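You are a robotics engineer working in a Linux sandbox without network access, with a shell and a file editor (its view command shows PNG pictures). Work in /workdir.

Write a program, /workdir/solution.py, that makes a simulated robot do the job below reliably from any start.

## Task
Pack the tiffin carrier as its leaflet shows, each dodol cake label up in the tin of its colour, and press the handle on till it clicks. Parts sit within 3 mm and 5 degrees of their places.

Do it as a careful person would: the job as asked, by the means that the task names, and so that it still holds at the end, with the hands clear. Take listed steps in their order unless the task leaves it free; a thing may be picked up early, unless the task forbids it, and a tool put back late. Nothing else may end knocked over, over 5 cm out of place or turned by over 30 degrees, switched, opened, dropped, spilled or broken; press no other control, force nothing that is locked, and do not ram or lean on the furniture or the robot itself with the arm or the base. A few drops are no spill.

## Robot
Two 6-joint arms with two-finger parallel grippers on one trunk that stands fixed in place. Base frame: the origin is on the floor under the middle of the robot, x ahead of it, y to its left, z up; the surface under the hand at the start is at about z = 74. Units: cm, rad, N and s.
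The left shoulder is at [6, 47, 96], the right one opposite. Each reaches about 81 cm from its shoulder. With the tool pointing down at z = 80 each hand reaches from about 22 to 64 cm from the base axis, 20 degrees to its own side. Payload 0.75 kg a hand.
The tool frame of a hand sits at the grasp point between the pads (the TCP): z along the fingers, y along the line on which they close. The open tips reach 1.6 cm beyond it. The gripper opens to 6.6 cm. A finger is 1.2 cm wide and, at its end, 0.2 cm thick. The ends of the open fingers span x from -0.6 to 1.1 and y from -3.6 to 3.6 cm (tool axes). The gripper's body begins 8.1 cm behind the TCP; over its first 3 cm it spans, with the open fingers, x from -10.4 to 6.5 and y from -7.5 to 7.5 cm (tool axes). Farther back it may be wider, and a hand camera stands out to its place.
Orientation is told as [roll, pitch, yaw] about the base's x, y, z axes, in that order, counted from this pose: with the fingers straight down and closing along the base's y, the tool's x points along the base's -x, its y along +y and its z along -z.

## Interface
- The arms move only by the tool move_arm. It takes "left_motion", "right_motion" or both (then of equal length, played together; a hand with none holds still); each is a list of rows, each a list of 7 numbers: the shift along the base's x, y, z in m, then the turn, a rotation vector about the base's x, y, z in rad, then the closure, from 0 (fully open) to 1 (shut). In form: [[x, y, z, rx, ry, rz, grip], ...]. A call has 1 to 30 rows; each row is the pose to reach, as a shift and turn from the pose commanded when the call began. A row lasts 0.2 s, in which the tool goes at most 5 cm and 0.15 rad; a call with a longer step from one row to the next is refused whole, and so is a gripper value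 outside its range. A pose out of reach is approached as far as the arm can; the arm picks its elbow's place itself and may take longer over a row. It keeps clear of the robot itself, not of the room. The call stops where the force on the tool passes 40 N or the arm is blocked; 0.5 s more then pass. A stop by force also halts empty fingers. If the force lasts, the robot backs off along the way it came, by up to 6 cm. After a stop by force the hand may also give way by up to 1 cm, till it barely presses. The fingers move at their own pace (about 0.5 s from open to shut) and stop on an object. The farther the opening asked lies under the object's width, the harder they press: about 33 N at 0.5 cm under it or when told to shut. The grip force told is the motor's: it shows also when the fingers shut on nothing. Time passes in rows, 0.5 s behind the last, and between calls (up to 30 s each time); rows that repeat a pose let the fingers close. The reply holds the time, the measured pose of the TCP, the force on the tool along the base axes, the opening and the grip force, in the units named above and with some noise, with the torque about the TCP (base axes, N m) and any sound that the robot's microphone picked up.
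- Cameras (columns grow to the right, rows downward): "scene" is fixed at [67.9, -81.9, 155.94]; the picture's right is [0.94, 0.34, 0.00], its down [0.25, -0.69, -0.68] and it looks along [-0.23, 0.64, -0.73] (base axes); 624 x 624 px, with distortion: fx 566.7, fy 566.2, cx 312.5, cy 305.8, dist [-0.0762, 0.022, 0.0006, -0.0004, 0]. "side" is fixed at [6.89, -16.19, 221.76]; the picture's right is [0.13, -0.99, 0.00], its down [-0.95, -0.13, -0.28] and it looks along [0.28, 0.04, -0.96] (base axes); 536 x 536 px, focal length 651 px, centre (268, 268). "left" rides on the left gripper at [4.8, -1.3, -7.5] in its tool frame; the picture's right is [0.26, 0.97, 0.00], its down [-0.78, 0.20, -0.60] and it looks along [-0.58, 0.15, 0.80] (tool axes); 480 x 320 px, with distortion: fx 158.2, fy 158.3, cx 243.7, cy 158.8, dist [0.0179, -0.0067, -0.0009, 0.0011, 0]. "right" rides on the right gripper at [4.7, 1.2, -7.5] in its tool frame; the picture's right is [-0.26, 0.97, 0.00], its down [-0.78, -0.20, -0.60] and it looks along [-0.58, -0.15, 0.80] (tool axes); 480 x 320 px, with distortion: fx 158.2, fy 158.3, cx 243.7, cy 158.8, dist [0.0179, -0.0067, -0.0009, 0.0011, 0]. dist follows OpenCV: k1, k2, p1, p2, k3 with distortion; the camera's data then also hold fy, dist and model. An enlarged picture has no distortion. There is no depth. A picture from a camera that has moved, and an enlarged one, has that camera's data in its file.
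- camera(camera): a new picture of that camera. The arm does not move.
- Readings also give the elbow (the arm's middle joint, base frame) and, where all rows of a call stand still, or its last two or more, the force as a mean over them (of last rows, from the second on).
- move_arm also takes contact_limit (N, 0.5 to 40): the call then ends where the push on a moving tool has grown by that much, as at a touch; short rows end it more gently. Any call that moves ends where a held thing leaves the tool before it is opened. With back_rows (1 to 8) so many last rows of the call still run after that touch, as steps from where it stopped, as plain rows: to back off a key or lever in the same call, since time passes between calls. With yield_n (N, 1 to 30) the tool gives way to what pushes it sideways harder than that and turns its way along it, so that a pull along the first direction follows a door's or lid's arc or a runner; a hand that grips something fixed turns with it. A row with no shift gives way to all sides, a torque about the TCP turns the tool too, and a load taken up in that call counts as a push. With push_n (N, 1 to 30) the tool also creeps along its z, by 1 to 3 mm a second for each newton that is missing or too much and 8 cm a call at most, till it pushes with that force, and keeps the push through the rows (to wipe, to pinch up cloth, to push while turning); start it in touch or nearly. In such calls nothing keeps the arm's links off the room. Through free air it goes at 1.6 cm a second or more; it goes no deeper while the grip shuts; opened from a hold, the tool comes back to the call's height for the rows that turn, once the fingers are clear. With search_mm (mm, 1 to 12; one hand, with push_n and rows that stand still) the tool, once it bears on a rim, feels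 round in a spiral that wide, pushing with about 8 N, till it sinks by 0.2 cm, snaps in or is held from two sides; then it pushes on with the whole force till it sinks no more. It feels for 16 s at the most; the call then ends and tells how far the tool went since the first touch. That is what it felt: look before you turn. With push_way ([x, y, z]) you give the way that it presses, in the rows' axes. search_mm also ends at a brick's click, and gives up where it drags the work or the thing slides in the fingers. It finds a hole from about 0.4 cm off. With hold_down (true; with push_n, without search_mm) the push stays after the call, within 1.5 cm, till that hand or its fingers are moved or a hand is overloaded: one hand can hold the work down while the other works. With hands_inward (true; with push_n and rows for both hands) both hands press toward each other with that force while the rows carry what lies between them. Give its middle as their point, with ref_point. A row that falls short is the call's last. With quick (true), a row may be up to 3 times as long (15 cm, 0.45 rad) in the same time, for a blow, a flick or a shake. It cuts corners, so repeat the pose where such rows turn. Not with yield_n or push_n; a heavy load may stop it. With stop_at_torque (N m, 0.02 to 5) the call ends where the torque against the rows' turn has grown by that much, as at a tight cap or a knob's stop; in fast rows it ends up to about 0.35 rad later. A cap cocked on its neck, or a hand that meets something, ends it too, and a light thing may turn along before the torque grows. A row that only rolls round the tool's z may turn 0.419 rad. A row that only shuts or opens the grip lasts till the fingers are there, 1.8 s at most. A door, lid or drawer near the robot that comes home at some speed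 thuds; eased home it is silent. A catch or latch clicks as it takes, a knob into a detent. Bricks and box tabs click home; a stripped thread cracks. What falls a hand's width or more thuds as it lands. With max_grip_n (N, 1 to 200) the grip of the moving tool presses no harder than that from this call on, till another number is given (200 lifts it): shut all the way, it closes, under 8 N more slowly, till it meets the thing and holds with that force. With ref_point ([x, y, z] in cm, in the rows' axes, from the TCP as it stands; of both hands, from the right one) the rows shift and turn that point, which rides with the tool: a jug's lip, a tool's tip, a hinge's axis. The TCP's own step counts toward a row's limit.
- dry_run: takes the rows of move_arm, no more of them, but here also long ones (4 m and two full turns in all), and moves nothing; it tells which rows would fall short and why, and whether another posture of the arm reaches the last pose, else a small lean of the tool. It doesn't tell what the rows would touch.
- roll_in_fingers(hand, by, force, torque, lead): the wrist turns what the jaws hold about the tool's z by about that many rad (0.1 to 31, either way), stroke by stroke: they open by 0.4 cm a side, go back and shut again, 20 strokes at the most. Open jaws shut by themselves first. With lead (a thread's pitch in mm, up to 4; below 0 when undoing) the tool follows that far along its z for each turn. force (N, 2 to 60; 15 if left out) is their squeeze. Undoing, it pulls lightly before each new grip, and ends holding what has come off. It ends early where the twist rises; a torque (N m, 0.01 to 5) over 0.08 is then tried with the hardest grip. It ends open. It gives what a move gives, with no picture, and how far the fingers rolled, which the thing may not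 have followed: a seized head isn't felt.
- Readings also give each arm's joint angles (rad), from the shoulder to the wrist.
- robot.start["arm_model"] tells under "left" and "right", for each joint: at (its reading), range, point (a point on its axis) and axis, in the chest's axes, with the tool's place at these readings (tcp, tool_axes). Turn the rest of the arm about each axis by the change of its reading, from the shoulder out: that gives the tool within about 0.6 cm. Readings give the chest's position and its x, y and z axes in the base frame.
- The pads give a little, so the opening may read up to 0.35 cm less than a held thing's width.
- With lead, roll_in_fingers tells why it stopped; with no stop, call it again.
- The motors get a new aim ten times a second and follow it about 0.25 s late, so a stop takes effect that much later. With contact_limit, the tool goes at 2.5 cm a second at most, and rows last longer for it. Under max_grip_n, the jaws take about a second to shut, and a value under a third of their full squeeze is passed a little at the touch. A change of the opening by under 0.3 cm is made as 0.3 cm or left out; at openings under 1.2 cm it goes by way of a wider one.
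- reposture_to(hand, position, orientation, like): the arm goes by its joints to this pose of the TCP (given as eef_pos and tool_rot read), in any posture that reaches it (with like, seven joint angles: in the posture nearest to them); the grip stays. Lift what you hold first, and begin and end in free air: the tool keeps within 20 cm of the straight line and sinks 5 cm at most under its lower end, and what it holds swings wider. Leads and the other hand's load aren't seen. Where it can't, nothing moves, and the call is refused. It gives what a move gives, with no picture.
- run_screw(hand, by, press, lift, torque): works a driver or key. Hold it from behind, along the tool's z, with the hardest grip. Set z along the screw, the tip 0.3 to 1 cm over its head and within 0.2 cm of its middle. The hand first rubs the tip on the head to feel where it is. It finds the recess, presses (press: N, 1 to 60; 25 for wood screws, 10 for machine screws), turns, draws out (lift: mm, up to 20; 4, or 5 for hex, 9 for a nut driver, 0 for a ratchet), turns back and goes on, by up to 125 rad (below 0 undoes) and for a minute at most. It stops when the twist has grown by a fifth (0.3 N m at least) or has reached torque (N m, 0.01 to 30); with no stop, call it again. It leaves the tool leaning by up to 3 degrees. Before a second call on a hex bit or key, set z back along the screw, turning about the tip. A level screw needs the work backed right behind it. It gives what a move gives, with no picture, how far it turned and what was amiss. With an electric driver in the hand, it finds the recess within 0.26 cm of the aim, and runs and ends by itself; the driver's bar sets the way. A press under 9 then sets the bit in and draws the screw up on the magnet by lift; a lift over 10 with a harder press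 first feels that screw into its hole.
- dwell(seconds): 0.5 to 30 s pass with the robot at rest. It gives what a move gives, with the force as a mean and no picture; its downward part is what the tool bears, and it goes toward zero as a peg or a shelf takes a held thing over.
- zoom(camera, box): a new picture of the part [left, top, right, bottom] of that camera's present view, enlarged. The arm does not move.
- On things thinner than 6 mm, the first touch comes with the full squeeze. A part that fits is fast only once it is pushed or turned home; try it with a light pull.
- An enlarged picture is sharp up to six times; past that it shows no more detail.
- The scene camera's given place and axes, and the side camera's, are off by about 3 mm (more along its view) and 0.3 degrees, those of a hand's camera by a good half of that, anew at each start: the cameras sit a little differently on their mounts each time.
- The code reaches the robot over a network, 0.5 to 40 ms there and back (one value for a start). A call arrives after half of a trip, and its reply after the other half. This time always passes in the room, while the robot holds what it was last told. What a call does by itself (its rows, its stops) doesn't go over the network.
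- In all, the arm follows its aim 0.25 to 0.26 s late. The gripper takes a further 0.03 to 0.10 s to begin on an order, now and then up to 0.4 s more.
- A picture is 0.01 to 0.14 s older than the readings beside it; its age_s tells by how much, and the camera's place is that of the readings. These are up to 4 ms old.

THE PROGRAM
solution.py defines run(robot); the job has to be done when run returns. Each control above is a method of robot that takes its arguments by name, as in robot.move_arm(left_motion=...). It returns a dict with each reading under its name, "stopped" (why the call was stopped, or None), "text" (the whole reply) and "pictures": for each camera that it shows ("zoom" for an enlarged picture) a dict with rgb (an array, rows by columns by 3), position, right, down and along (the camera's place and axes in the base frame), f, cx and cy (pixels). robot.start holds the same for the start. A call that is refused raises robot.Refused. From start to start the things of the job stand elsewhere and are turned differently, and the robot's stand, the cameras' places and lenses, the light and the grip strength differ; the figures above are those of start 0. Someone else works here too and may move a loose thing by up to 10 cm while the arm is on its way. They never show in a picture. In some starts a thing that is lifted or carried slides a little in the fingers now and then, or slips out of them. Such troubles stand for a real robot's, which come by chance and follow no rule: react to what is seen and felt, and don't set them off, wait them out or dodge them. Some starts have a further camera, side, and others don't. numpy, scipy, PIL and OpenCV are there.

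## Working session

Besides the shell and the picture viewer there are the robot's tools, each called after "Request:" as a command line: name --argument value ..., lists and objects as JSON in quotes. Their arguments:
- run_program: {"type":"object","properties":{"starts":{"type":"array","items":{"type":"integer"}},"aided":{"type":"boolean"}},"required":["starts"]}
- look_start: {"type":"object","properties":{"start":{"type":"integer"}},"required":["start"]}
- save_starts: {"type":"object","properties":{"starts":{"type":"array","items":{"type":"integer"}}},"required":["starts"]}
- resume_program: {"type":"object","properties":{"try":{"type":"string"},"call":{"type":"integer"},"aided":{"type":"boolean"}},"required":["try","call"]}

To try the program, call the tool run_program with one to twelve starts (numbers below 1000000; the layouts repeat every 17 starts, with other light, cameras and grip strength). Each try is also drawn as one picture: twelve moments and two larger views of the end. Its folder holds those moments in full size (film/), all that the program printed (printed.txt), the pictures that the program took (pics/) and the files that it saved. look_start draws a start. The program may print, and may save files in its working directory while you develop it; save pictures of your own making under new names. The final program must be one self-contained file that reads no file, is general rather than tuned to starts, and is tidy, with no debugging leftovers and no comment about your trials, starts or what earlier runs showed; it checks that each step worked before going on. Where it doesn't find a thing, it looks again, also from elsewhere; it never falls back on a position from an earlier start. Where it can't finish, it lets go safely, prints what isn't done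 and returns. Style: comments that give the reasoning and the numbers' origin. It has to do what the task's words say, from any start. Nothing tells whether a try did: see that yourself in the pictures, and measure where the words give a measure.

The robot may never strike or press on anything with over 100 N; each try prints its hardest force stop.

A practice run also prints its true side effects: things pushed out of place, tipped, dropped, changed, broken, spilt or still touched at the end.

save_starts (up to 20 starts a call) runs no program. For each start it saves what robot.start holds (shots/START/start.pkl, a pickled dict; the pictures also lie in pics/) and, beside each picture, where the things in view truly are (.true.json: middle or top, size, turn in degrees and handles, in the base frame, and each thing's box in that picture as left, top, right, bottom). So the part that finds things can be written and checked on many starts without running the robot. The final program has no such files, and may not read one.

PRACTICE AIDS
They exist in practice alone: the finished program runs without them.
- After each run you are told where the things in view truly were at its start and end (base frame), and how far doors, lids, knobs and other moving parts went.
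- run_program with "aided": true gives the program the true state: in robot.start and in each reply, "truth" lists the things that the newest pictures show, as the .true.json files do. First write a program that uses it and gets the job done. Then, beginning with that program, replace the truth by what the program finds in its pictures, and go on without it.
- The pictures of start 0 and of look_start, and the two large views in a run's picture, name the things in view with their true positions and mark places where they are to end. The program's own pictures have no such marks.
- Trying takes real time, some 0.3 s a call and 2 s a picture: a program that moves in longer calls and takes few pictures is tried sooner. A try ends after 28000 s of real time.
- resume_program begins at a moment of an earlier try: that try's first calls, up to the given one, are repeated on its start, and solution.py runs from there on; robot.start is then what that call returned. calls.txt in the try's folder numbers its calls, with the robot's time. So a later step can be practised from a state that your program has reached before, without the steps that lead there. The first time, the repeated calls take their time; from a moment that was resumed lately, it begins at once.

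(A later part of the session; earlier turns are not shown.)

Request:
run_program --starts '[5003,5012,5021,5030,5033,5015,5029,5032,5020,5019,5008,5026]' --aided true

```text
start 5003: the program ran to its end; ended at 22 s after 26 calls; force stops 0; side effects: none; picture: runs/016_start5003/film.png
truly, at the start (base frame, cm): green tiffin tin middle [45.5, -2.3, 83.9], turned -103.0 degrees; green dodol cake middle [32.5, -51.9, 75.3], turned 149.0 degrees; yellow tiffin tin middle [47.2, 37.1, 77.0], turned 142.0 degrees; yellow dodol cake middle [57.3, -5.7, 75.3], turned -174.0 degrees; red tiffin tin middle [32.3, 31.9, 77.0], turned -90.0 degrees; red dodol cake middle [36.4, -23.2, 76.1], turned 24.0 degrees; purple tiffin tin middle [38.1, 15.5, 77.0], turned 58.0 degrees; purple dodol cake middle [45.5, -28.1, 76.1], turned 17.0 degrees; tiffin lid middle [40.3, -38.1, 76.2], turned -99.0 degrees; tiffin handle middle [56.0, -36.5, 75.7], turned -80.0 degrees; tiffin tin board middle [41.5, 26.4, 74.4], turned -90.0 degrees; tiffin cake board middle [41.5, -33.7, 74.4], turned -99.0 degrees; tiffin leaflet middle [75.4, -2.5, 87.3], turned -101.0 degrees
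truly, at the end (base frame, cm): green tiffin tin middle [45.5, -2.3, 83.9], turned -103.0 degrees; green dodol cake middle [32.5, -51.9, 75.3], turned 149.0 degrees; yellow tiffin tin middle [47.2, 37.1, 77.0], turned 142.0 degrees; yellow dodol cake middle [57.3, -5.7, 75.3], turned -174.0 degrees; red tiffin tin middle [32.3, 31.9, 77.0], turned -90.0 degrees; red dodol cake middle [36.4, -23.2, 76.1], turned 24.0 degrees; purple tiffin tin middle [38.1, 15.5, 77.0], turned 58.0 degrees; purple dodol cake middle [45.5, -28.1, 76.1], turned 17.0 degrees; tiffin lid middle [40.3, -38.1, 76.2], turned -99.0 degrees; tiffin handle middle [56.0, -36.5, 75.7], turned -80.0 degrees; tiffin tin board middle [41.5, 26.4, 74.4], turned -90.0 degrees

start 5012: the program ran to its end; ended at 25 s after 27 calls; force stops 0; side effects: none; picture: runs/016_start5012/film.png
truly, at the start (base frame, cm): green tiffin tin middle [50.7, -0.2, 83.9], turned -98.0 degrees; green dodol cake middle [45.1, -53.5, 75.3], turned 136.0 degrees; yellow tiffin tin middle [59.7, 39.2, 77.0], turned 136.0 degrees; yellow dodol cake middle [60.9, -16.8, 75.8], turned 19.0 degrees; red tiffin tin middle [41.7, 33.1, 77.0], turned -133.0 degrees; red dodol cake middle [48.4, -39.9, 76.1], turned 5.0 degrees; purple tiffin tin middle [46.4, 15.7, 77.0], turned -66.0 degrees; purple dodol cake middle [33.9, -16.4, 75.8], turned 115.0 degrees; tiffin lid middle [61.0, -36.3, 76.2], turned -63.0 degrees; tiffin handle middle [46.5, -12.0, 75.0], turned -174.0 degrees; tiffin tin board middle [47.4, 26.8, 74.4], turned -87.0 degrees; stirrer pan middle [68.0, -61.5, 77.6], turned -90.0 degrees
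truly, at the end (base frame, cm): green tiffin tin middle [50.7, -0.2, 83.9], turned -98.0 degrees; green dodol cake middle [45.1, -53.5, 75.3], turned 136.0 degrees; yellow tiffin tin middle [59.7, 39.2, 77.0], turned 136.0 degrees; yellow dodol cake middle [60.9, -16.8, 75.8], turned 19.0 degrees; red tiffin tin middle [41.7, 33.1, 77.0], turned -133.0 degrees; red dodol cake middle [48.4, -39.9, 76.1], turned 5.0 degrees; purple tiffin tin middle [46.4, 15.7, 77.0], turned -66.0 degrees; purple dodol cake middle [33.9, -16.4, 75.8], turned 115.0 degrees; tiffin lid middle [61.0, -36.3, 76.2], turned -63.0 degrees; tiffin handle middle [46.5, -12.0, 75.0], turned -174.0 degrees

start 5021: the program ran to its end; ended at 22 s after 26 calls; force stops 0; side effects: none; picture: runs/016_start5021/film.png
truly, at the start (base frame, cm): green tiffin tin middle [42.3, 6.3, 83.9], turned -74.0 degrees; green dodol cake middle [30.9, -20.8, 76.1], turned 103.0 degrees; yellow tiffin tin middle [58.4, 11.3, 76.2], turned -86.0 degrees; yellow dodol cake middle [56.5, -12.8, 76.0], turned 11.0 degrees; red tiffin tin middle [34.0, 44.1, 77.0], turned -99.0 degrees; red dodol cake middle [31.1, -9.0, 75.8], turned -84.0 degrees; purple tiffin tin middle [53.6, 37.8, 77.0], turned -83.0 degrees; purple dodol cake middle [30.1, 11.3, 75.3], turned -19.0 degrees; tiffin lid middle [33.1, -34.9, 76.2], turned 81.0 degrees; tiffin handle middle [51.5, -30.6, 75.8], turned 12.0 degrees; tiffin tin board middle [42.2, 37.1, 74.4], turned -99.0 degrees; tiffin cake board middle [43.7, -24.4, 74.4], turned -96.0 degrees; blue syrup pan middle [64.0, 68.0, 77.7], turned 0.0 degrees
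truly, at the end (base frame, cm): green tiffin tin middle [42.3, 6.3, 83.9], turned -74.0 degrees; green dodol cake middle [30.9, -20.8, 76.1], turned 103.0 degrees; yellow tiffin tin middle [58.4, 11.3, 76.2], turned -86.0 degrees; yellow dodol cake middle [56.5, -12.8, 76.0], turned 11.0 degrees; red tiffin tin middle [34.0, 44.1, 77.0], turned -99.0 degrees; red dodol cake middle [31.1, -9.0, 75.8], turned -84.0 degrees; purple tiffin tin middle [53.6, 37.8, 77.0], turned -83.0 degrees; purple dodol cake middle [30.1, 11.3, 75.3], turned -19.0 degrees; tiffin lid middle [33.1, -34.9, 76.2], turned 81.0 degrees; tiffin handle middle [51.5, -30.6, 75.8], turned 12.0 degrees; tiffin cake board middle [43.7, -24.4, 74.4], turned -96.0 degrees

start 5030: the program ran to its end; ended at 20 s after 26 calls; force stops 0; side effects: none; picture: runs/016_start5030/film.png
truly, at the start (base frame, cm): green tiffin tin middle [45.3, -5.1, 83.9], turned -103.0 degrees; green dodol cake middle [28.3, -37.8, 76.0], turned -89.0 degrees; yellow tiffin tin middle [67.4, 26.2, 76.2], turned -18.0 degrees; yellow dodol cake middle [57.4, -0.9, 75.3], turned 104.0 degrees; red tiffin tin middle [32.7, 31.7, 77.0], turned -14.0 degrees; red dodol cake middle [30.4, -4.2, 75.3], turned -177.0 degrees; purple tiffin tin middle [39.2, 16.2, 77.0], turned 150.0 degrees; purple dodol cake middle [31.1, -51.9, 75.9], turned 38.0 degrees; tiffin lid middle [43.5, -44.7, 76.2], turned -89.0 degrees; tiffin handle middle [50.8, -26.0, 75.8], turned 88.0 degrees; tiffin tin board middle [43.6, 23.3, 74.4], turned -89.0 degrees
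truly, at the end (base frame, cm): green tiffin tin middle [45.3, -5.1, 83.9], turned -103.0 degrees; green dodol cake middle [28.3, -37.8, 76.0], turned -89.0 degrees; yellow tiffin tin middle [67.4, 26.2, 76.2], turned -18.0 degrees; yellow dodol cake middle [57.4, -0.9, 75.3], turned 104.0 degrees; red tiffin tin middle [32.7, 31.7, 77.0], turned -14.0 degrees; red dodol cake middle [30.4, -4.2, 75.3], turned -177.0 degrees; purple tiffin tin middle [39.2, 16.2, 77.0], turned 150.0 degrees; purple dodol cake middle [31.1, -51.9, 75.9], turned 38.0 degrees; tiffin lid middle [43.5, -44.7, 76.2], turned -89.0 degrees; tiffin handle middle [50.8, -26.0, 75.8], turned 88.0 degrees; tiffin tin board middle [43.6, 23.3, 74.4], turned -89.0 degrees

start 5033: the program ran to its end; ended at 21 s after 26 calls; force stops 0; side effects: none; picture: runs/016_start5033/film.png
truly, at the start (base frame, cm): green tiffin tin middle [44.5, -2.0, 83.9], turned -90.0 degrees; green dodol cake middle [28.6, -43.7, 76.1], turned -33.0 degrees; yellow tiffin tin middle [55.0, 35.6, 77.0], turned -178.0 degrees; yellow dodol cake middle [29.7, -7.7, 75.3], turned 176.0 degrees; red tiffin tin middle [37.4, 34.4, 77.0], turned -8.0 degrees; red dodol cake middle [44.1, -22.1, 76.1], turned -77.0 degrees; purple tiffin tin middle [53.9, 16.2, 77.0], turned -149.0 degrees; purple dodol cake middle [30.1, 2.1, 75.3], turned -23.0 degrees; tiffin lid middle [51.6, -37.4, 76.2], turned -166.0 degrees; tiffin handle middle [56.8, -10.4, 75.0], turned 127.0 degrees; tiffin tin board middle [44.1, 25.6, 74.4], turned -89.0 degrees; tiffin cake board middle [41.6, -32.0, 74.4], turned -90.0 degrees
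truly, at the end (base frame, cm): green tiffin tin middle [44.5, -2.0, 83.9], turned -90.0 degrees; green dodol cake middle [28.6, -43.7, 76.1], turned -33.0 degrees; yellow tiffin tin middle [55.0, 35.6, 77.0], turned -178.0 degrees; yellow dodol cake middle [29.7, -7.7, 75.3], turned 176.0 degrees; red tiffin tin middle [37.4, 34.4, 77.0], turned -8.0 degrees; red dodol cake middle [44.1, -22.1, 76.1], turned -77.0 degrees; purple tiffin tin middle [53.9, 16.2, 77.0], turned -149.0 degrees; purple dodol cake middle [30.1, 2.1, 75.3], turned -23.0 degrees; tiffin lid middle [51.6, -37.4, 76.2], turned -166.0 degrees; tiffin handle middle [56.8, -10.4, 75.0], turned 127.0 degrees

start 5015: the program ran to its end; ended at 21 s after 26 calls; force stops 0; side effects: none; picture: runs/016_start5015/film.png
truly, at the start (base frame, cm): green tiffin tin middle [49.0, -6.4, 83.9], turned -102.0 degrees; green dodol cake middle [34.4, -56.9, 75.3], turned -117.0 degrees; yellow tiffin tin middle [58.6, 31.9, 77.0], turned 132.0 degrees; yellow dodol cake middle [34.8, -6.7, 75.3], turned -144.0 degrees; red tiffin tin middle [58.4, 15.0, 77.0], turned 107.0 degrees; red dodol cake middle [30.1, -36.4, 75.8], turned -3.0 degrees; purple tiffin tin middle [38.8, 7.4, 76.8], turned 2.0 degrees; purple dodol cake middle [50.2, -24.6, 76.1], turned -99.0 degrees; tiffin lid middle [45.3, -49.2, 76.0], turned -179.0 degrees; tiffin handle middle [35.4, -18.3, 75.0], turned -2.0 degrees; tiffin tin board middle [44.4, 22.4, 74.4], turned -91.0 degrees; tiffin cake board middle [46.5, -35.7, 74.4], turned -92.0 degrees
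truly, at the end (base frame, cm): green tiffin tin middle [49.0, -6.4, 83.9], turned -102.0 degrees; green dodol cake middle [34.4, -56.9, 75.3], turned -117.0 degrees; yellow tiffin tin middle [58.6, 31.9, 77.0], turned 132.0 degrees; yellow dodol cake middle [34.8, -6.7, 75.3], turned -144.0 degrees; red tiffin tin middle [58.4, 15.0, 77.0], turned 107.0 degrees; red dodol cake middle [30.1, -36.4, 75.8], turned -3.0 degrees; purple tiffin tin middle [38.8, 7.4, 76.8], turned 2.0 degrees; purple dodol cake middle [50.2, -24.6, 76.1], turned -99.0 degrees; tiffin lid middle [45.3, -49.2, 76.0], turned -179.0 degrees; tiffin handle middle [35.4, -18.3, 75.0], turned -2.0 degrees

start 5029: the program ran to its end; ended at 22 s after 26 calls; force stops 0; side effects: none; picture: runs/016_start5029/film.png
truly, at the start (base frame, cm): green tiffin tin middle [50.7, -0.2, 83.9], turned -98.0 degrees; green dodol cake middle [45.1, -53.5, 75.3], turned 136.0 degrees; yellow tiffin tin middle [59.7, 39.2, 77.0], turned 136.0 degrees; yellow dodol cake middle [60.9, -16.8, 75.8], turned 19.0 degrees; red tiffin tin middle [41.7, 33.1, 77.0], turned -133.0 degrees; red dodol cake middle [48.4, -39.9, 76.1], turned 5.0 degrees; purple tiffin tin middle [46.4, 15.7, 77.0], turned -66.0 degrees; purple dodol cake middle [33.9, -16.4, 75.8], turned 115.0 degrees; tiffin lid middle [61.0, -36.3, 76.2], turned -63.0 degrees; tiffin handle middle [46.5, -12.0, 75.0], turned -174.0 degrees; tiffin tin board middle [47.4, 26.8, 74.4], turned -87.0 degrees; tiffin cake board middle [46.5, -30.7, 74.4], turned -91.0 degrees
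truly, at the end (base frame, cm): green tiffin tin middle [50.7, -0.2, 83.9], turned -98.0 degrees; green dodol cake middle [45.1, -53.5, 75.3], turned 136.0 degrees; yellow tiffin tin middle [59.7, 39.2, 77.0], turned 136.0 degrees; yellow dodol cake middle [60.9, -16.8, 75.8], turned 19.0 degrees; red tiffin tin middle [41.7, 33.1, 77.0], turned -133.0 degrees; red dodol cake middle [48.4, -39.9, 76.1], turned 5.0 degrees; purple tiffin tin middle [46.4, 15.7, 77.0], turned -66.0 degrees; purple dodol cake middle [33.9, -16.4, 75.8], turned 115.0 degrees; tiffin lid middle [61.0, -36.3, 76.2], turned -63.0 degrees; tiffin handle middle [46.5, -12.0, 75.0], turned -174.0 degrees

start 5032: the program ran to its end; ended at 20 s after 26 calls; force stops 0; side effects: none; picture: runs/016_start5032/film.png
truly, at the start (base frame, cm): green tiffin tin middle [49.0, -6.4, 83.9], turned -102.0 degrees; green dodol cake middle [34.4, -56.9, 75.3], turned -117.0 degrees; yellow tiffin tin middle [58.5, 32.0, 77.0], turned 132.0 degrees; yellow dodol cake middle [34.8, -6.7, 75.3], turned -144.0 degrees; red tiffin tin middle [58.4, 15.1, 77.0], turned 107.0 degrees; red dodol cake middle [30.2, -36.4, 75.8], turned -3.0 degrees; purple tiffin tin middle [38.8, 7.4, 76.8], turned 2.0 degrees; purple dodol cake middle [50.2, -24.6, 76.1], turned -99.0 degrees; tiffin lid middle [45.3, -49.1, 76.0], turned -179.0 degrees; tiffin handle middle [35.4, -18.3, 75.0], turned -2.0 degrees; tiffin tin board middle [44.4, 22.4, 74.4], turned -91.0 degrees; tiffin cake board middle [46.5, -35.7, 74.4], turned -92.0 degrees
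truly, at the end (base frame, cm): green tiffin tin middle [49.0, -6.4, 83.9], turned -102.0 degrees; green dodol cake middle [34.4, -56.9, 75.3], turned -117.0 degrees; yellow tiffin tin middle [58.5, 32.0, 77.0], turned 132.0 degrees; yellow dodol cake middle [34.8, -6.7, 75.3], turned -144.0 degrees; red tiffin tin middle [58.4, 15.1, 77.0], turned 107.0 degrees; red dodol cake middle [30.2, -36.4, 75.8], turned -3.0 degrees; purple tiffin tin middle [38.8, 7.4, 76.8], turned 2.0 degrees; purple dodol cake middle [50.2, -24.6, 76.1], turned -99.0 degrees; tiffin lid middle [45.3, -49.1, 76.0], turned -179.0 degrees; tiffin handle middle [35.4, -18.3, 75.0], turned -2.0 degrees

start 5020: the program ran to its end; ended at 21 s after 26 calls; force stops 0; side effects: none; picture: runs/016_start5020/film.png
truly, at the start (base frame, cm): green tiffin tin middle [45.5, -2.3, 83.9], turned -103.0 degrees; green dodol cake middle [32.5, -51.9, 75.3], turned 149.0 degrees; yellow tiffin tin middle [47.2, 37.1, 77.0], turned 142.0 degrees; yellow dodol cake middle [57.3, -5.7, 75.3], turned -174.0 degrees; red tiffin tin middle [32.3, 31.9, 77.0], turned -90.0 degrees; red dodol cake middle [36.4, -23.2, 76.1], turned 24.0 degrees; purple tiffin tin middle [38.1, 15.5, 77.0], turned 58.0 degrees; purple dodol cake middle [45.4, -28.1, 76.1], turned 17.0 degrees; tiffin lid middle [40.3, -38.1, 76.2], turned -99.0 degrees; tiffin handle middle [56.0, -36.5, 75.7], turned -80.0 degrees; tiffin tin board middle [41.5, 26.4, 74.4], turned -90.0 degrees; tiffin cake board middle [41.5, -33.7, 74.4], turned -99.0 degrees; tiffin leaflet middle [75.4, -2.5, 87.3], turned -101.0 degrees
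truly, at the end (base frame, cm): green tiffin tin middle [45.5, -2.3, 83.9], turned -103.0 degrees; green dodol cake middle [32.5, -51.9, 75.3], turned 149.0 degrees; yellow tiffin tin middle [47.2, 37.1, 77.0], turned 142.0 degrees; yellow dodol cake middle [57.3, -5.7, 75.3], turned -174.0 degrees; red tiffin tin middle [32.3, 31.9, 77.0], turned -90.0 degrees; red dodol cake middle [36.4, -23.2, 76.1], turned 24.0 degrees; purple tiffin tin middle [38.1, 15.5, 77.0], turned 58.0 degrees; purple dodol cake middle [45.4, -28.1, 76.1], turned 17.0 degrees; tiffin lid middle [40.3, -38.1, 76.2], turned -99.0 degrees; tiffin handle middle [56.0, -36.5, 75.7], turned -80.0 degrees; tiffin tin board middle [41.5, 26.4, 74.4], turned -90.0 degrees

start 5019: the program ran to its end; ended at 20 s after 26 calls; force stops 0; side effects: none; picture: runs/016_start5019/film.png
truly, at the start (base frame, cm): green tiffin tin middle [49.3, 0.7, 83.9], turned -79.0 degrees; green dodol cake middle [57.0, -27.5, 76.1], turned 55.0 degrees; yellow tiffin tin middle [59.4, 30.3, 77.0], turned -76.0 degrees; yellow dodol cake middle [31.6, -23.2, 75.9], turned -171.0 degrees; red tiffin tin middle [35.4, 34.3, 77.0], turned 90.0 degrees; red dodol cake middle [45.5, -18.6, 76.1], turned -105.0 degrees; purple tiffin tin middle [36.0, 12.6, 76.2], turned -98.0 degrees; purple dodol cake middle [34.8, -1.1, 75.3], turned -102.0 degrees; tiffin lid middle [45.2, -38.1, 76.2], turned -119.0 degrees; tiffin handle middle [58.8, -14.3, 75.7], turned -157.0 degrees; tiffin cake board middle [47.1, -26.2, 74.4], turned -95.0 degrees; tiffin tin board middle [46.6, 33.5, 74.4], turned -90.0 degrees
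truly, at the end (base frame, cm): green tiffin tin middle [49.3, 0.7, 83.9], turned -79.0 degrees; green dodol cake middle [57.0, -27.5, 76.1], turned 55.0 degrees; yellow tiffin tin middle [59.4, 30.3, 77.0], turned -76.0 degrees; yellow dodol cake middle [31.6, -23.2, 75.9], turned -171.0 degrees; red tiffin tin middle [35.4, 34.3, 77.0], turned 90.0 degrees; red dodol cake middle [45.5, -18.6, 76.1], turned -105.0 degrees; purple tiffin tin middle [36.0, 12.6, 76.2], turned -98.0 degrees; purple dodol cake middle [34.8, -1.1, 75.3], turned -102.0 degrees; tiffin lid middle [45.2, -38.1, 76.2], turned -119.0 degrees; tiffin handle middle [58.8, -14.3, 75.7], turned -157.0 degrees

start 5008: the program ran to its end; ended at 20 s after 26 calls; force stops 0; side effects: none; picture: runs/016_start5008/film.png
truly, at the start (base frame, cm): green tiffin tin middle [52.4, 5.4, 83.9], turned -95.0 degrees; green dodol cake middle [32.7, -40.2, 75.9], turned 67.0 degrees; yellow tiffin tin middle [59.2, 40.4, 77.0], turned 67.0 degrees; yellow dodol cake middle [39.8, -4.2, 75.3], turned 95.0 degrees; red tiffin tin middle [39.4, 37.8, 77.0], turned -9.0 degrees; red dodol cake middle [48.3, -14.9, 76.1], turned 9.0 degrees; purple tiffin tin middle [34.5, 12.8, 76.7], turned 85.0 degrees; purple dodol cake middle [70.6, -28.6, 75.3], turned -40.0 degrees; tiffin lid middle [49.5, -34.6, 76.2], turned 127.0 degrees; tiffin handle middle [37.5, -19.4, 75.8], turned 6.0 degrees; tiffin cake board middle [45.7, -26.1, 74.4], turned -88.0 degrees; tiffin tin board middle [45.1, 29.9, 74.4], turned -87.0 degrees
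truly, at the end (base frame, cm): green tiffin tin middle [52.4, 5.4, 83.9], turned -95.0 degrees; green dodol cake middle [32.7, -40.2, 75.9], turned 67.0 degrees; yellow tiffin tin middle [59.2, 40.4, 77.0], turned 67.0 degrees; yellow dodol cake middle [39.8, -4.2, 75.3], turned 95.0 degrees; red tiffin tin middle [39.4, 37.8, 77.0], turned -9.0 degrees; red dodol cake middle [48.3, -14.9, 76.1], turned 9.0 degrees; purple tiffin tin middle [34.5, 12.8, 76.7], turned 85.0 degrees; purple dodol cake middle [70.6, -28.6, 75.3], turned -40.0 degrees; tiffin lid middle [49.5, -34.6, 76.2], turned 127.0 degrees; tiffin handle middle [37.5, -19.4, 75.8], turned 6.0 degrees

start 5026: the program ran to its end; ended at 20 s after 26 calls; force stops 0; side effects: none; picture: runs/016_start5026/film.png
truly, at the start (base frame, cm): green tiffin tin middle [47.2, 0.2, 83.9], turned -82.0 degrees; green dodol cake middle [37.9, -38.0, 76.1], turned -122.0 degrees; yellow tiffin tin middle [46.2, 39.3, 77.0], turned 112.0 degrees; yellow dodol cake middle [29.5, -8.4, 75.3], turned -10.0 degrees; red tiffin tin middle [28.3, 28.6, 77.0], turned -101.0 degrees; red dodol cake middle [41.3, -46.7, 76.1], turned -57.0 degrees; purple tiffin tin middle [53.4, 20.7, 77.0], turned 26.0 degrees; purple dodol cake middle [45.5, -23.3, 76.1], turned 7.0 degrees; tiffin lid middle [59.1, -37.3, 76.0], turned -31.0 degrees; tiffin handle middle [55.6, -23.5, 75.7], turned -24.0 degrees; tiffin tin board middle [39.7, 29.0, 74.4], turned -87.0 degrees; tiffin cake board middle [42.2, -34.4, 74.4], turned -84.0 degrees; tiffin leaflet middle [76.9, -3.3, 87.3], turned -89.0 degrees
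truly, at the end (base frame, cm): green tiffin tin middle [47.2, 0.2, 83.9], turned -82.0 degrees; green dodol cake middle [37.9, -38.0, 76.1], turned -122.0 degrees; yellow tiffin tin middle [46.2, 39.3, 77.0], turned 112.0 degrees; yellow dodol cake middle [29.5, -8.4, 75.3], turned -10.0 degrees; red tiffin tin middle [28.3, 28.6, 77.0], turned -101.0 degrees; red dodol cake middle [41.3, -46.7, 76.1], turned -57.0 degrees; purple tiffin tin middle [53.4, 20.7, 77.0], turned 26.0 degrees; purple dodol cake middle [45.5, -23.3, 76.1], turned 7.0 degrees; tiffin lid middle [59.1, -37.3, 76.0], turned -31.0 degrees; tiffin handle middle [55.6, -23.5, 75.7], turned -24.0 degrees; tiffin tin board middle [39.7, 29.0, 74.4], turned -87.0 degrees
```

```bash
cd /workdir; ls; ls src tmp runs | head -150; wc -l src/*
```

```text
build.py
pics
runs
shots
solution.py
src
start0
tmp
runs:
002_start13
003_start13
004_start13
005_start13
006_start20
006_start21
006_start22
007_start15
008_start0
008_start10
008_start12
008_start2
008_start6
008_start9
009_start0
009_start2
010_start0
010_start16
011_start16
012_start0
012_start11
012_start16
013_start101
013_start103
013_start104
013_start105
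013_start106
013_start107
013_start108
013_start109
016_start5003
016_start5008
016_start5012
016_start5015
016_start5019
016_start5020
016_start5021
016_start5026
016_start5029
016_start5030
016_start5032
016_start5033

src:
10_maths.py
20_arm.py
30_shapes.py
35_parts.py
40_vision.py
50_survey.py
60_cell.py
70_plan.py
80_work.py
85_pack.py

tmp:
W
a1.py
a2.py
a3.py
a4.py
a5.py
a6.py
a7.py
a8.py
b.py
b1.py
b2.py
b3.py
b4.py
b5.py
b6.py
b7.py
b8.py
b9.py
base0.py
c1.py
c2.py
c3.py
c4.py
cal.pkl
d.sh
dev.py
dims.pkl
e1.py
ed.py
g.py
hh.py
hs.py
hw.py
j.py
k2.py
kin.py
lay.py
ld.py
lib.py
m1.png
m2.png
m3.png
mk.py
mont.py
mv.py
o1.txt
o2.txt
p1.py
p2.py
p3.py
par.sh
pp.sh
replay.py
s.py
shapes_cal.py
sol_012.py
src_012
src_013
st.py
tr.py
w.py
w2.py
wl.py
x1.py
x2.py
x3.py
x4.py
x5.py
x6.py
x7.py
x8.py
x9.py
   133 src/10_maths.py
   230 src/20_arm.py
   156 src/30_shapes.py
   149 src/35_parts.py
   271 src/40_vision.py
   157 src/50_survey.py
   186 src/60_cell.py
   377 src/70_plan.py
   173 src/80_work.py
   417 src/85_pack.py
  2249 total
```

```bash
cd /workdir; cat build.py; cat src/50_survey.py; cat tmp/ed.py
```

```text
import glob,sys,re
s=''.join(open(f).read() for f in sorted(glob.glob('/workdir/src/*.py')))
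if 'final' in sys.argv: s=re.sub(r'^ *#D .*\n','',s,flags=re.M)
else:
    s=s.replace('#D ','')+open('/workdir/tmp/dev.py').read()
    for extra in sys.argv[1:]: s+=open(extra).read()
compile(s,'solution.py','exec');open('/workdir/solution.py','w').write(s);print(len(s.split('\n')),'lines')

# ----------------------------------------------------------------------------
# Recognising the parts
# ----------------------------------------------------------------------------

# Hue in degrees and saturation. Both are needed: the purple tin's glossy wall
# takes on the table's brown, which brings its hue close to red but leaves it pale.
COLOURS = {"green": (105, 0.47), "yellow": (43, 0.78), "red": (7, 0.70), "purple": (285, 0.42)}
SEEN = 0.4  # parts match their edges by 0.5 to 0.85, a bare table or a wrong place by 0.35 or less


class Part(Body):
    def __init__(self, name, T):
        self.name, self.kind = name, name.split()[-1]
        self.sizes = KINDS[self.kind]
        self.level = False  # known to lie flat
        self.sighted = False  # a hand's camera has told its turn
        self.surveyed = False  # a fixed camera has shown it
        self.lost = False  # its pose is a guess, good only to keep clear of it
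        super().__init__(self.sizes.shape, T)

    @property
    def round(self):
        return self.kind in ("cake", "lid")

    @property
    def keyed(self):
        """Whether it is round but for its lugs or straps."""
        return self.kind in ("tin", "base")

    @property
    def points(self):
        return moved(self.T, self.shape.cloud)

    @property
    def centre(self):
        """Its middle, in its own axes."""
        return Z * 2.45 * (self.kind == "handle")

    @property
    def middle(self):
        return moved(self.T, self.centre)

    @property
    def footprint(self):
        """Points round what it rests on, in its own axes."""
        if self.kind == "handle":
            return np.vstack([corners([-6.2, 0, 6.2], [0], [0, 1.5]), corners([-3, 0, 3], [0], [GRIP_HEIGHT])])
        return circle(self.sizes.foot, -self.sizes.rest)

    @property
    def discs(self):
        """Seen from above, discs round these points of it cover it; their radius is its span."""
        reach = {"handle": 4.3, "tin": 1.3, "base": 0.9}.get(self.kind, 0)
        return self.centre + np.outer([-1, -0.33, 0.33, 1] if reach else [0], reach * X)

    def doubts(self, shift, angle):
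        """A doubt about this part's pose; a round part's turn about its axis is left alone."""
        return doubts(shift, shift, angle, 1e-5 if self.round else angle)

    def flat(self, p, yaw):
        """Its pose with the middle over p, when it lies as now but on a flat surface at p's height."""
        R = turn(Z * yaw)
        if self.kind == "handle":  # on its side; the grip is thinner than the bar is wide and droops a little
            R = R @ turn(X * math.copysign(92 * DEG, self.T[2, 1]))
        return pose(R, p + Z * self.sizes.rest - (R @ self.centre) * [1, 1, 0])


def lying_ways(kind):
    """The rotations in which a kind of thing may lie; the edge of a board tilts it."""
    if kind in ("board", "base"):
        return [turn(Z * a * DEG) for a in range(0, 180, 2 if kind == "board" else 5)]
    if kind == "handle":
        return [turn(Z * a * DEG) @ turn(X * roll * DEG) for a in range(0, 360, 8) for roll in (90, 78, 102)]
    most = math.asin(BOARD[2] / KINDS[kind].foot)
    return [np.eye(3)] + [turn(heading(2 * math.pi * k / count) * tilt)
                          for count, tilt in ((6, most / 2), (12, most)) for k in range(count)]


def leads(view, middle, reach, kind, shape):
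    """(score, pose) of the places within reach of middle that look like shape, a thing of that kind."""
    top = view.from_above(middle + 2 * Z, reach + (20 if kind in ("board", "base") else 7))
    poses = [pose(R, middle + Z * (KINDS[kind].rest + BOARD[2] / 2 * (kind != "board"))) for R in lying_ways(kind)]
    return [(score, T) for score, T in scan(top, Body(shape, poses[0]), poses, reach, 0.25, apart=3)
            if score > 0.35 and view.shows(T[None, :3, 3])[0]]


def colour_name(colour, paled=False):
    """The nearest of the four colours, if any is near. Glare leaves a paled surface its hue alone."""
    hue, saturation, _ = colour
    apart = {name: norm((s if paled else saturation) * heading(hue * DEG) - s * heading(h * DEG))
             for name, (h, s) in COLOURS.items()}
    name = min(apart, key=apart.get)
    return name if apart[name] < 0.4 and saturation > 0.15 else None


def wooden(colour, hue):
    return abs(wrap(colour[0] - hue, 360)) < 20 and colour[1] > 0.2


def name_of(view, part):
    """What the colours make of a part of this kind and pose; None if they don't suit the kind."""
    def at(points):
        return view.colour(points, part)

    front = heading(bearing(moved(inverse(part.T), view.camera[:3, 3])) + np.linspace(-0.9, 0.9, 21))
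    if part.keyed:
        colour = colour_name(at(RIM * front - 1.2 * Z))
        if part.kind == "base":
            return "base" if colour == "green" else None
        return colour and colour + " tin"
    if part.kind == "cake":
        colour = colour_name(at(circle(2.0, 0)), True) or colour_name(at(CAKE_RADIUS * front - 0.7 * Z), True)
        white_label = at(circle(1.1, 0))[1] < 0.35
        return colour + " cake" if colour and white_label else None
    if part.kind == "lid":
        knob, disc = at(circle(0.5, 1.9)), at(circle(3.8, 0.3))
        return "lid" if knob[2] < 0.8 * disc[2] and disc[1] < 0.3 else None
    if part.kind == "board":
        return "board" if wooden(at(circle(9, 0, 32)), 35) else None
    grip = at(np.outer(np.linspace(-3, 3, 13), X) + GRIP_HEIGHT * Z)
    steel = at(corners([-5.9, -5.5, 5.5, 5.9], [math.copysign(0.9, part.T[2, 1])], [0.3, 0.7, 1.1]))
    return "handle" if wooden(grip, 22) and grip[1] > steel[1] + 0.1 else None


def find(view, part, reach, angle=0.07, spin=0):
    """Seek part within reach of where it is thought to be: the score and the pose in this view.

    With spin, the turn of a tin or the base may be that far off. It is then also sought
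    without its lugs or straps, and the likeliest turns are tried on that place.
    """
    fits = [seek(view, part, part.doubts(0.3, angle), reach)]
    if not (spin and part.keyed):
        return fits[0]
    start, shape, part.shape = part.T, part.shape, part.shape.plain
    _, plain = seek(view, part, doubts(0.3, 0.3, angle, 1e-5), reach)
    part.T, part.shape = plain, shape
    for turned in spins(view, part, spin, 3):
        part.T = spun(plain, turned)
        fits.append(seek(view, part, part.doubts(0.15, 0.03), 0.4, 12))
    # By its mean strength, a turn that hides the lugs would look best. So the edges' strength is
    # summed as far as it exceeds that of chance, and a turn costs up to 4 edge samples.
    merits = []
    for _, part.T in fits:
        merits.append((strengths(view, part) - 0.25).sum() - 4 * min(abs(spin_between(start, part.T)) / 0.3, 1))
    part.T = start
    return fits[np.argmax(merits)]


def rest_on(view, part, height, doubt):
    """Fit part to a view, given the height of its origin: that tells the distance better than its size."""
    eye = view.camera[:3, 3]
    part.T = shifted(part.T, (part.T[:3, 3] - eye) * (height - part.T[2, 3]) / (part.T[2, 3] - eye[2]))
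    part.prior, part.doubt = part.T, part.doubts(2.0, 0.1)
    part.doubt[2] = doubt
    adjust([view], [part], 0.25, 5)
    return match(view, part)
def sub(f,a,b):
    f='/workdir/src/'+[g for g in __import__('os').listdir('/workdir/src') if g.startswith(str(f))][0]
    s=open(f).read();assert s.count(a)==1,(f,s.count(a),a);open(f,'w').write(s.replace(a,b))
def subdef(f,name,new):
    """replace a whole def (top level or method)"""
    import re
    f='/workdir/src/'+[g for g in __import__('os').listdir('/workdir/src') if g.startswith(str(f))][0]
    L=open(f).read().split('\n');i=[k for k,l in enumerate(L) if re.match(r'( {4})?def %s[(]'%name,l)];assert len(i)==1,(name,i);i=i[0]
    ind=len(L[i])-len(L[i].lstrip());j=i+1
    while j<len(L) and (not L[j].strip() or len(L[j])-len(L[j].lstrip())>ind): j+=1
    while not L[j-1].strip(): j-=1
    L[i:j]=new.strip('\n').split('\n') if new else []
    open(f,'w').write('\n'.join(L))
```

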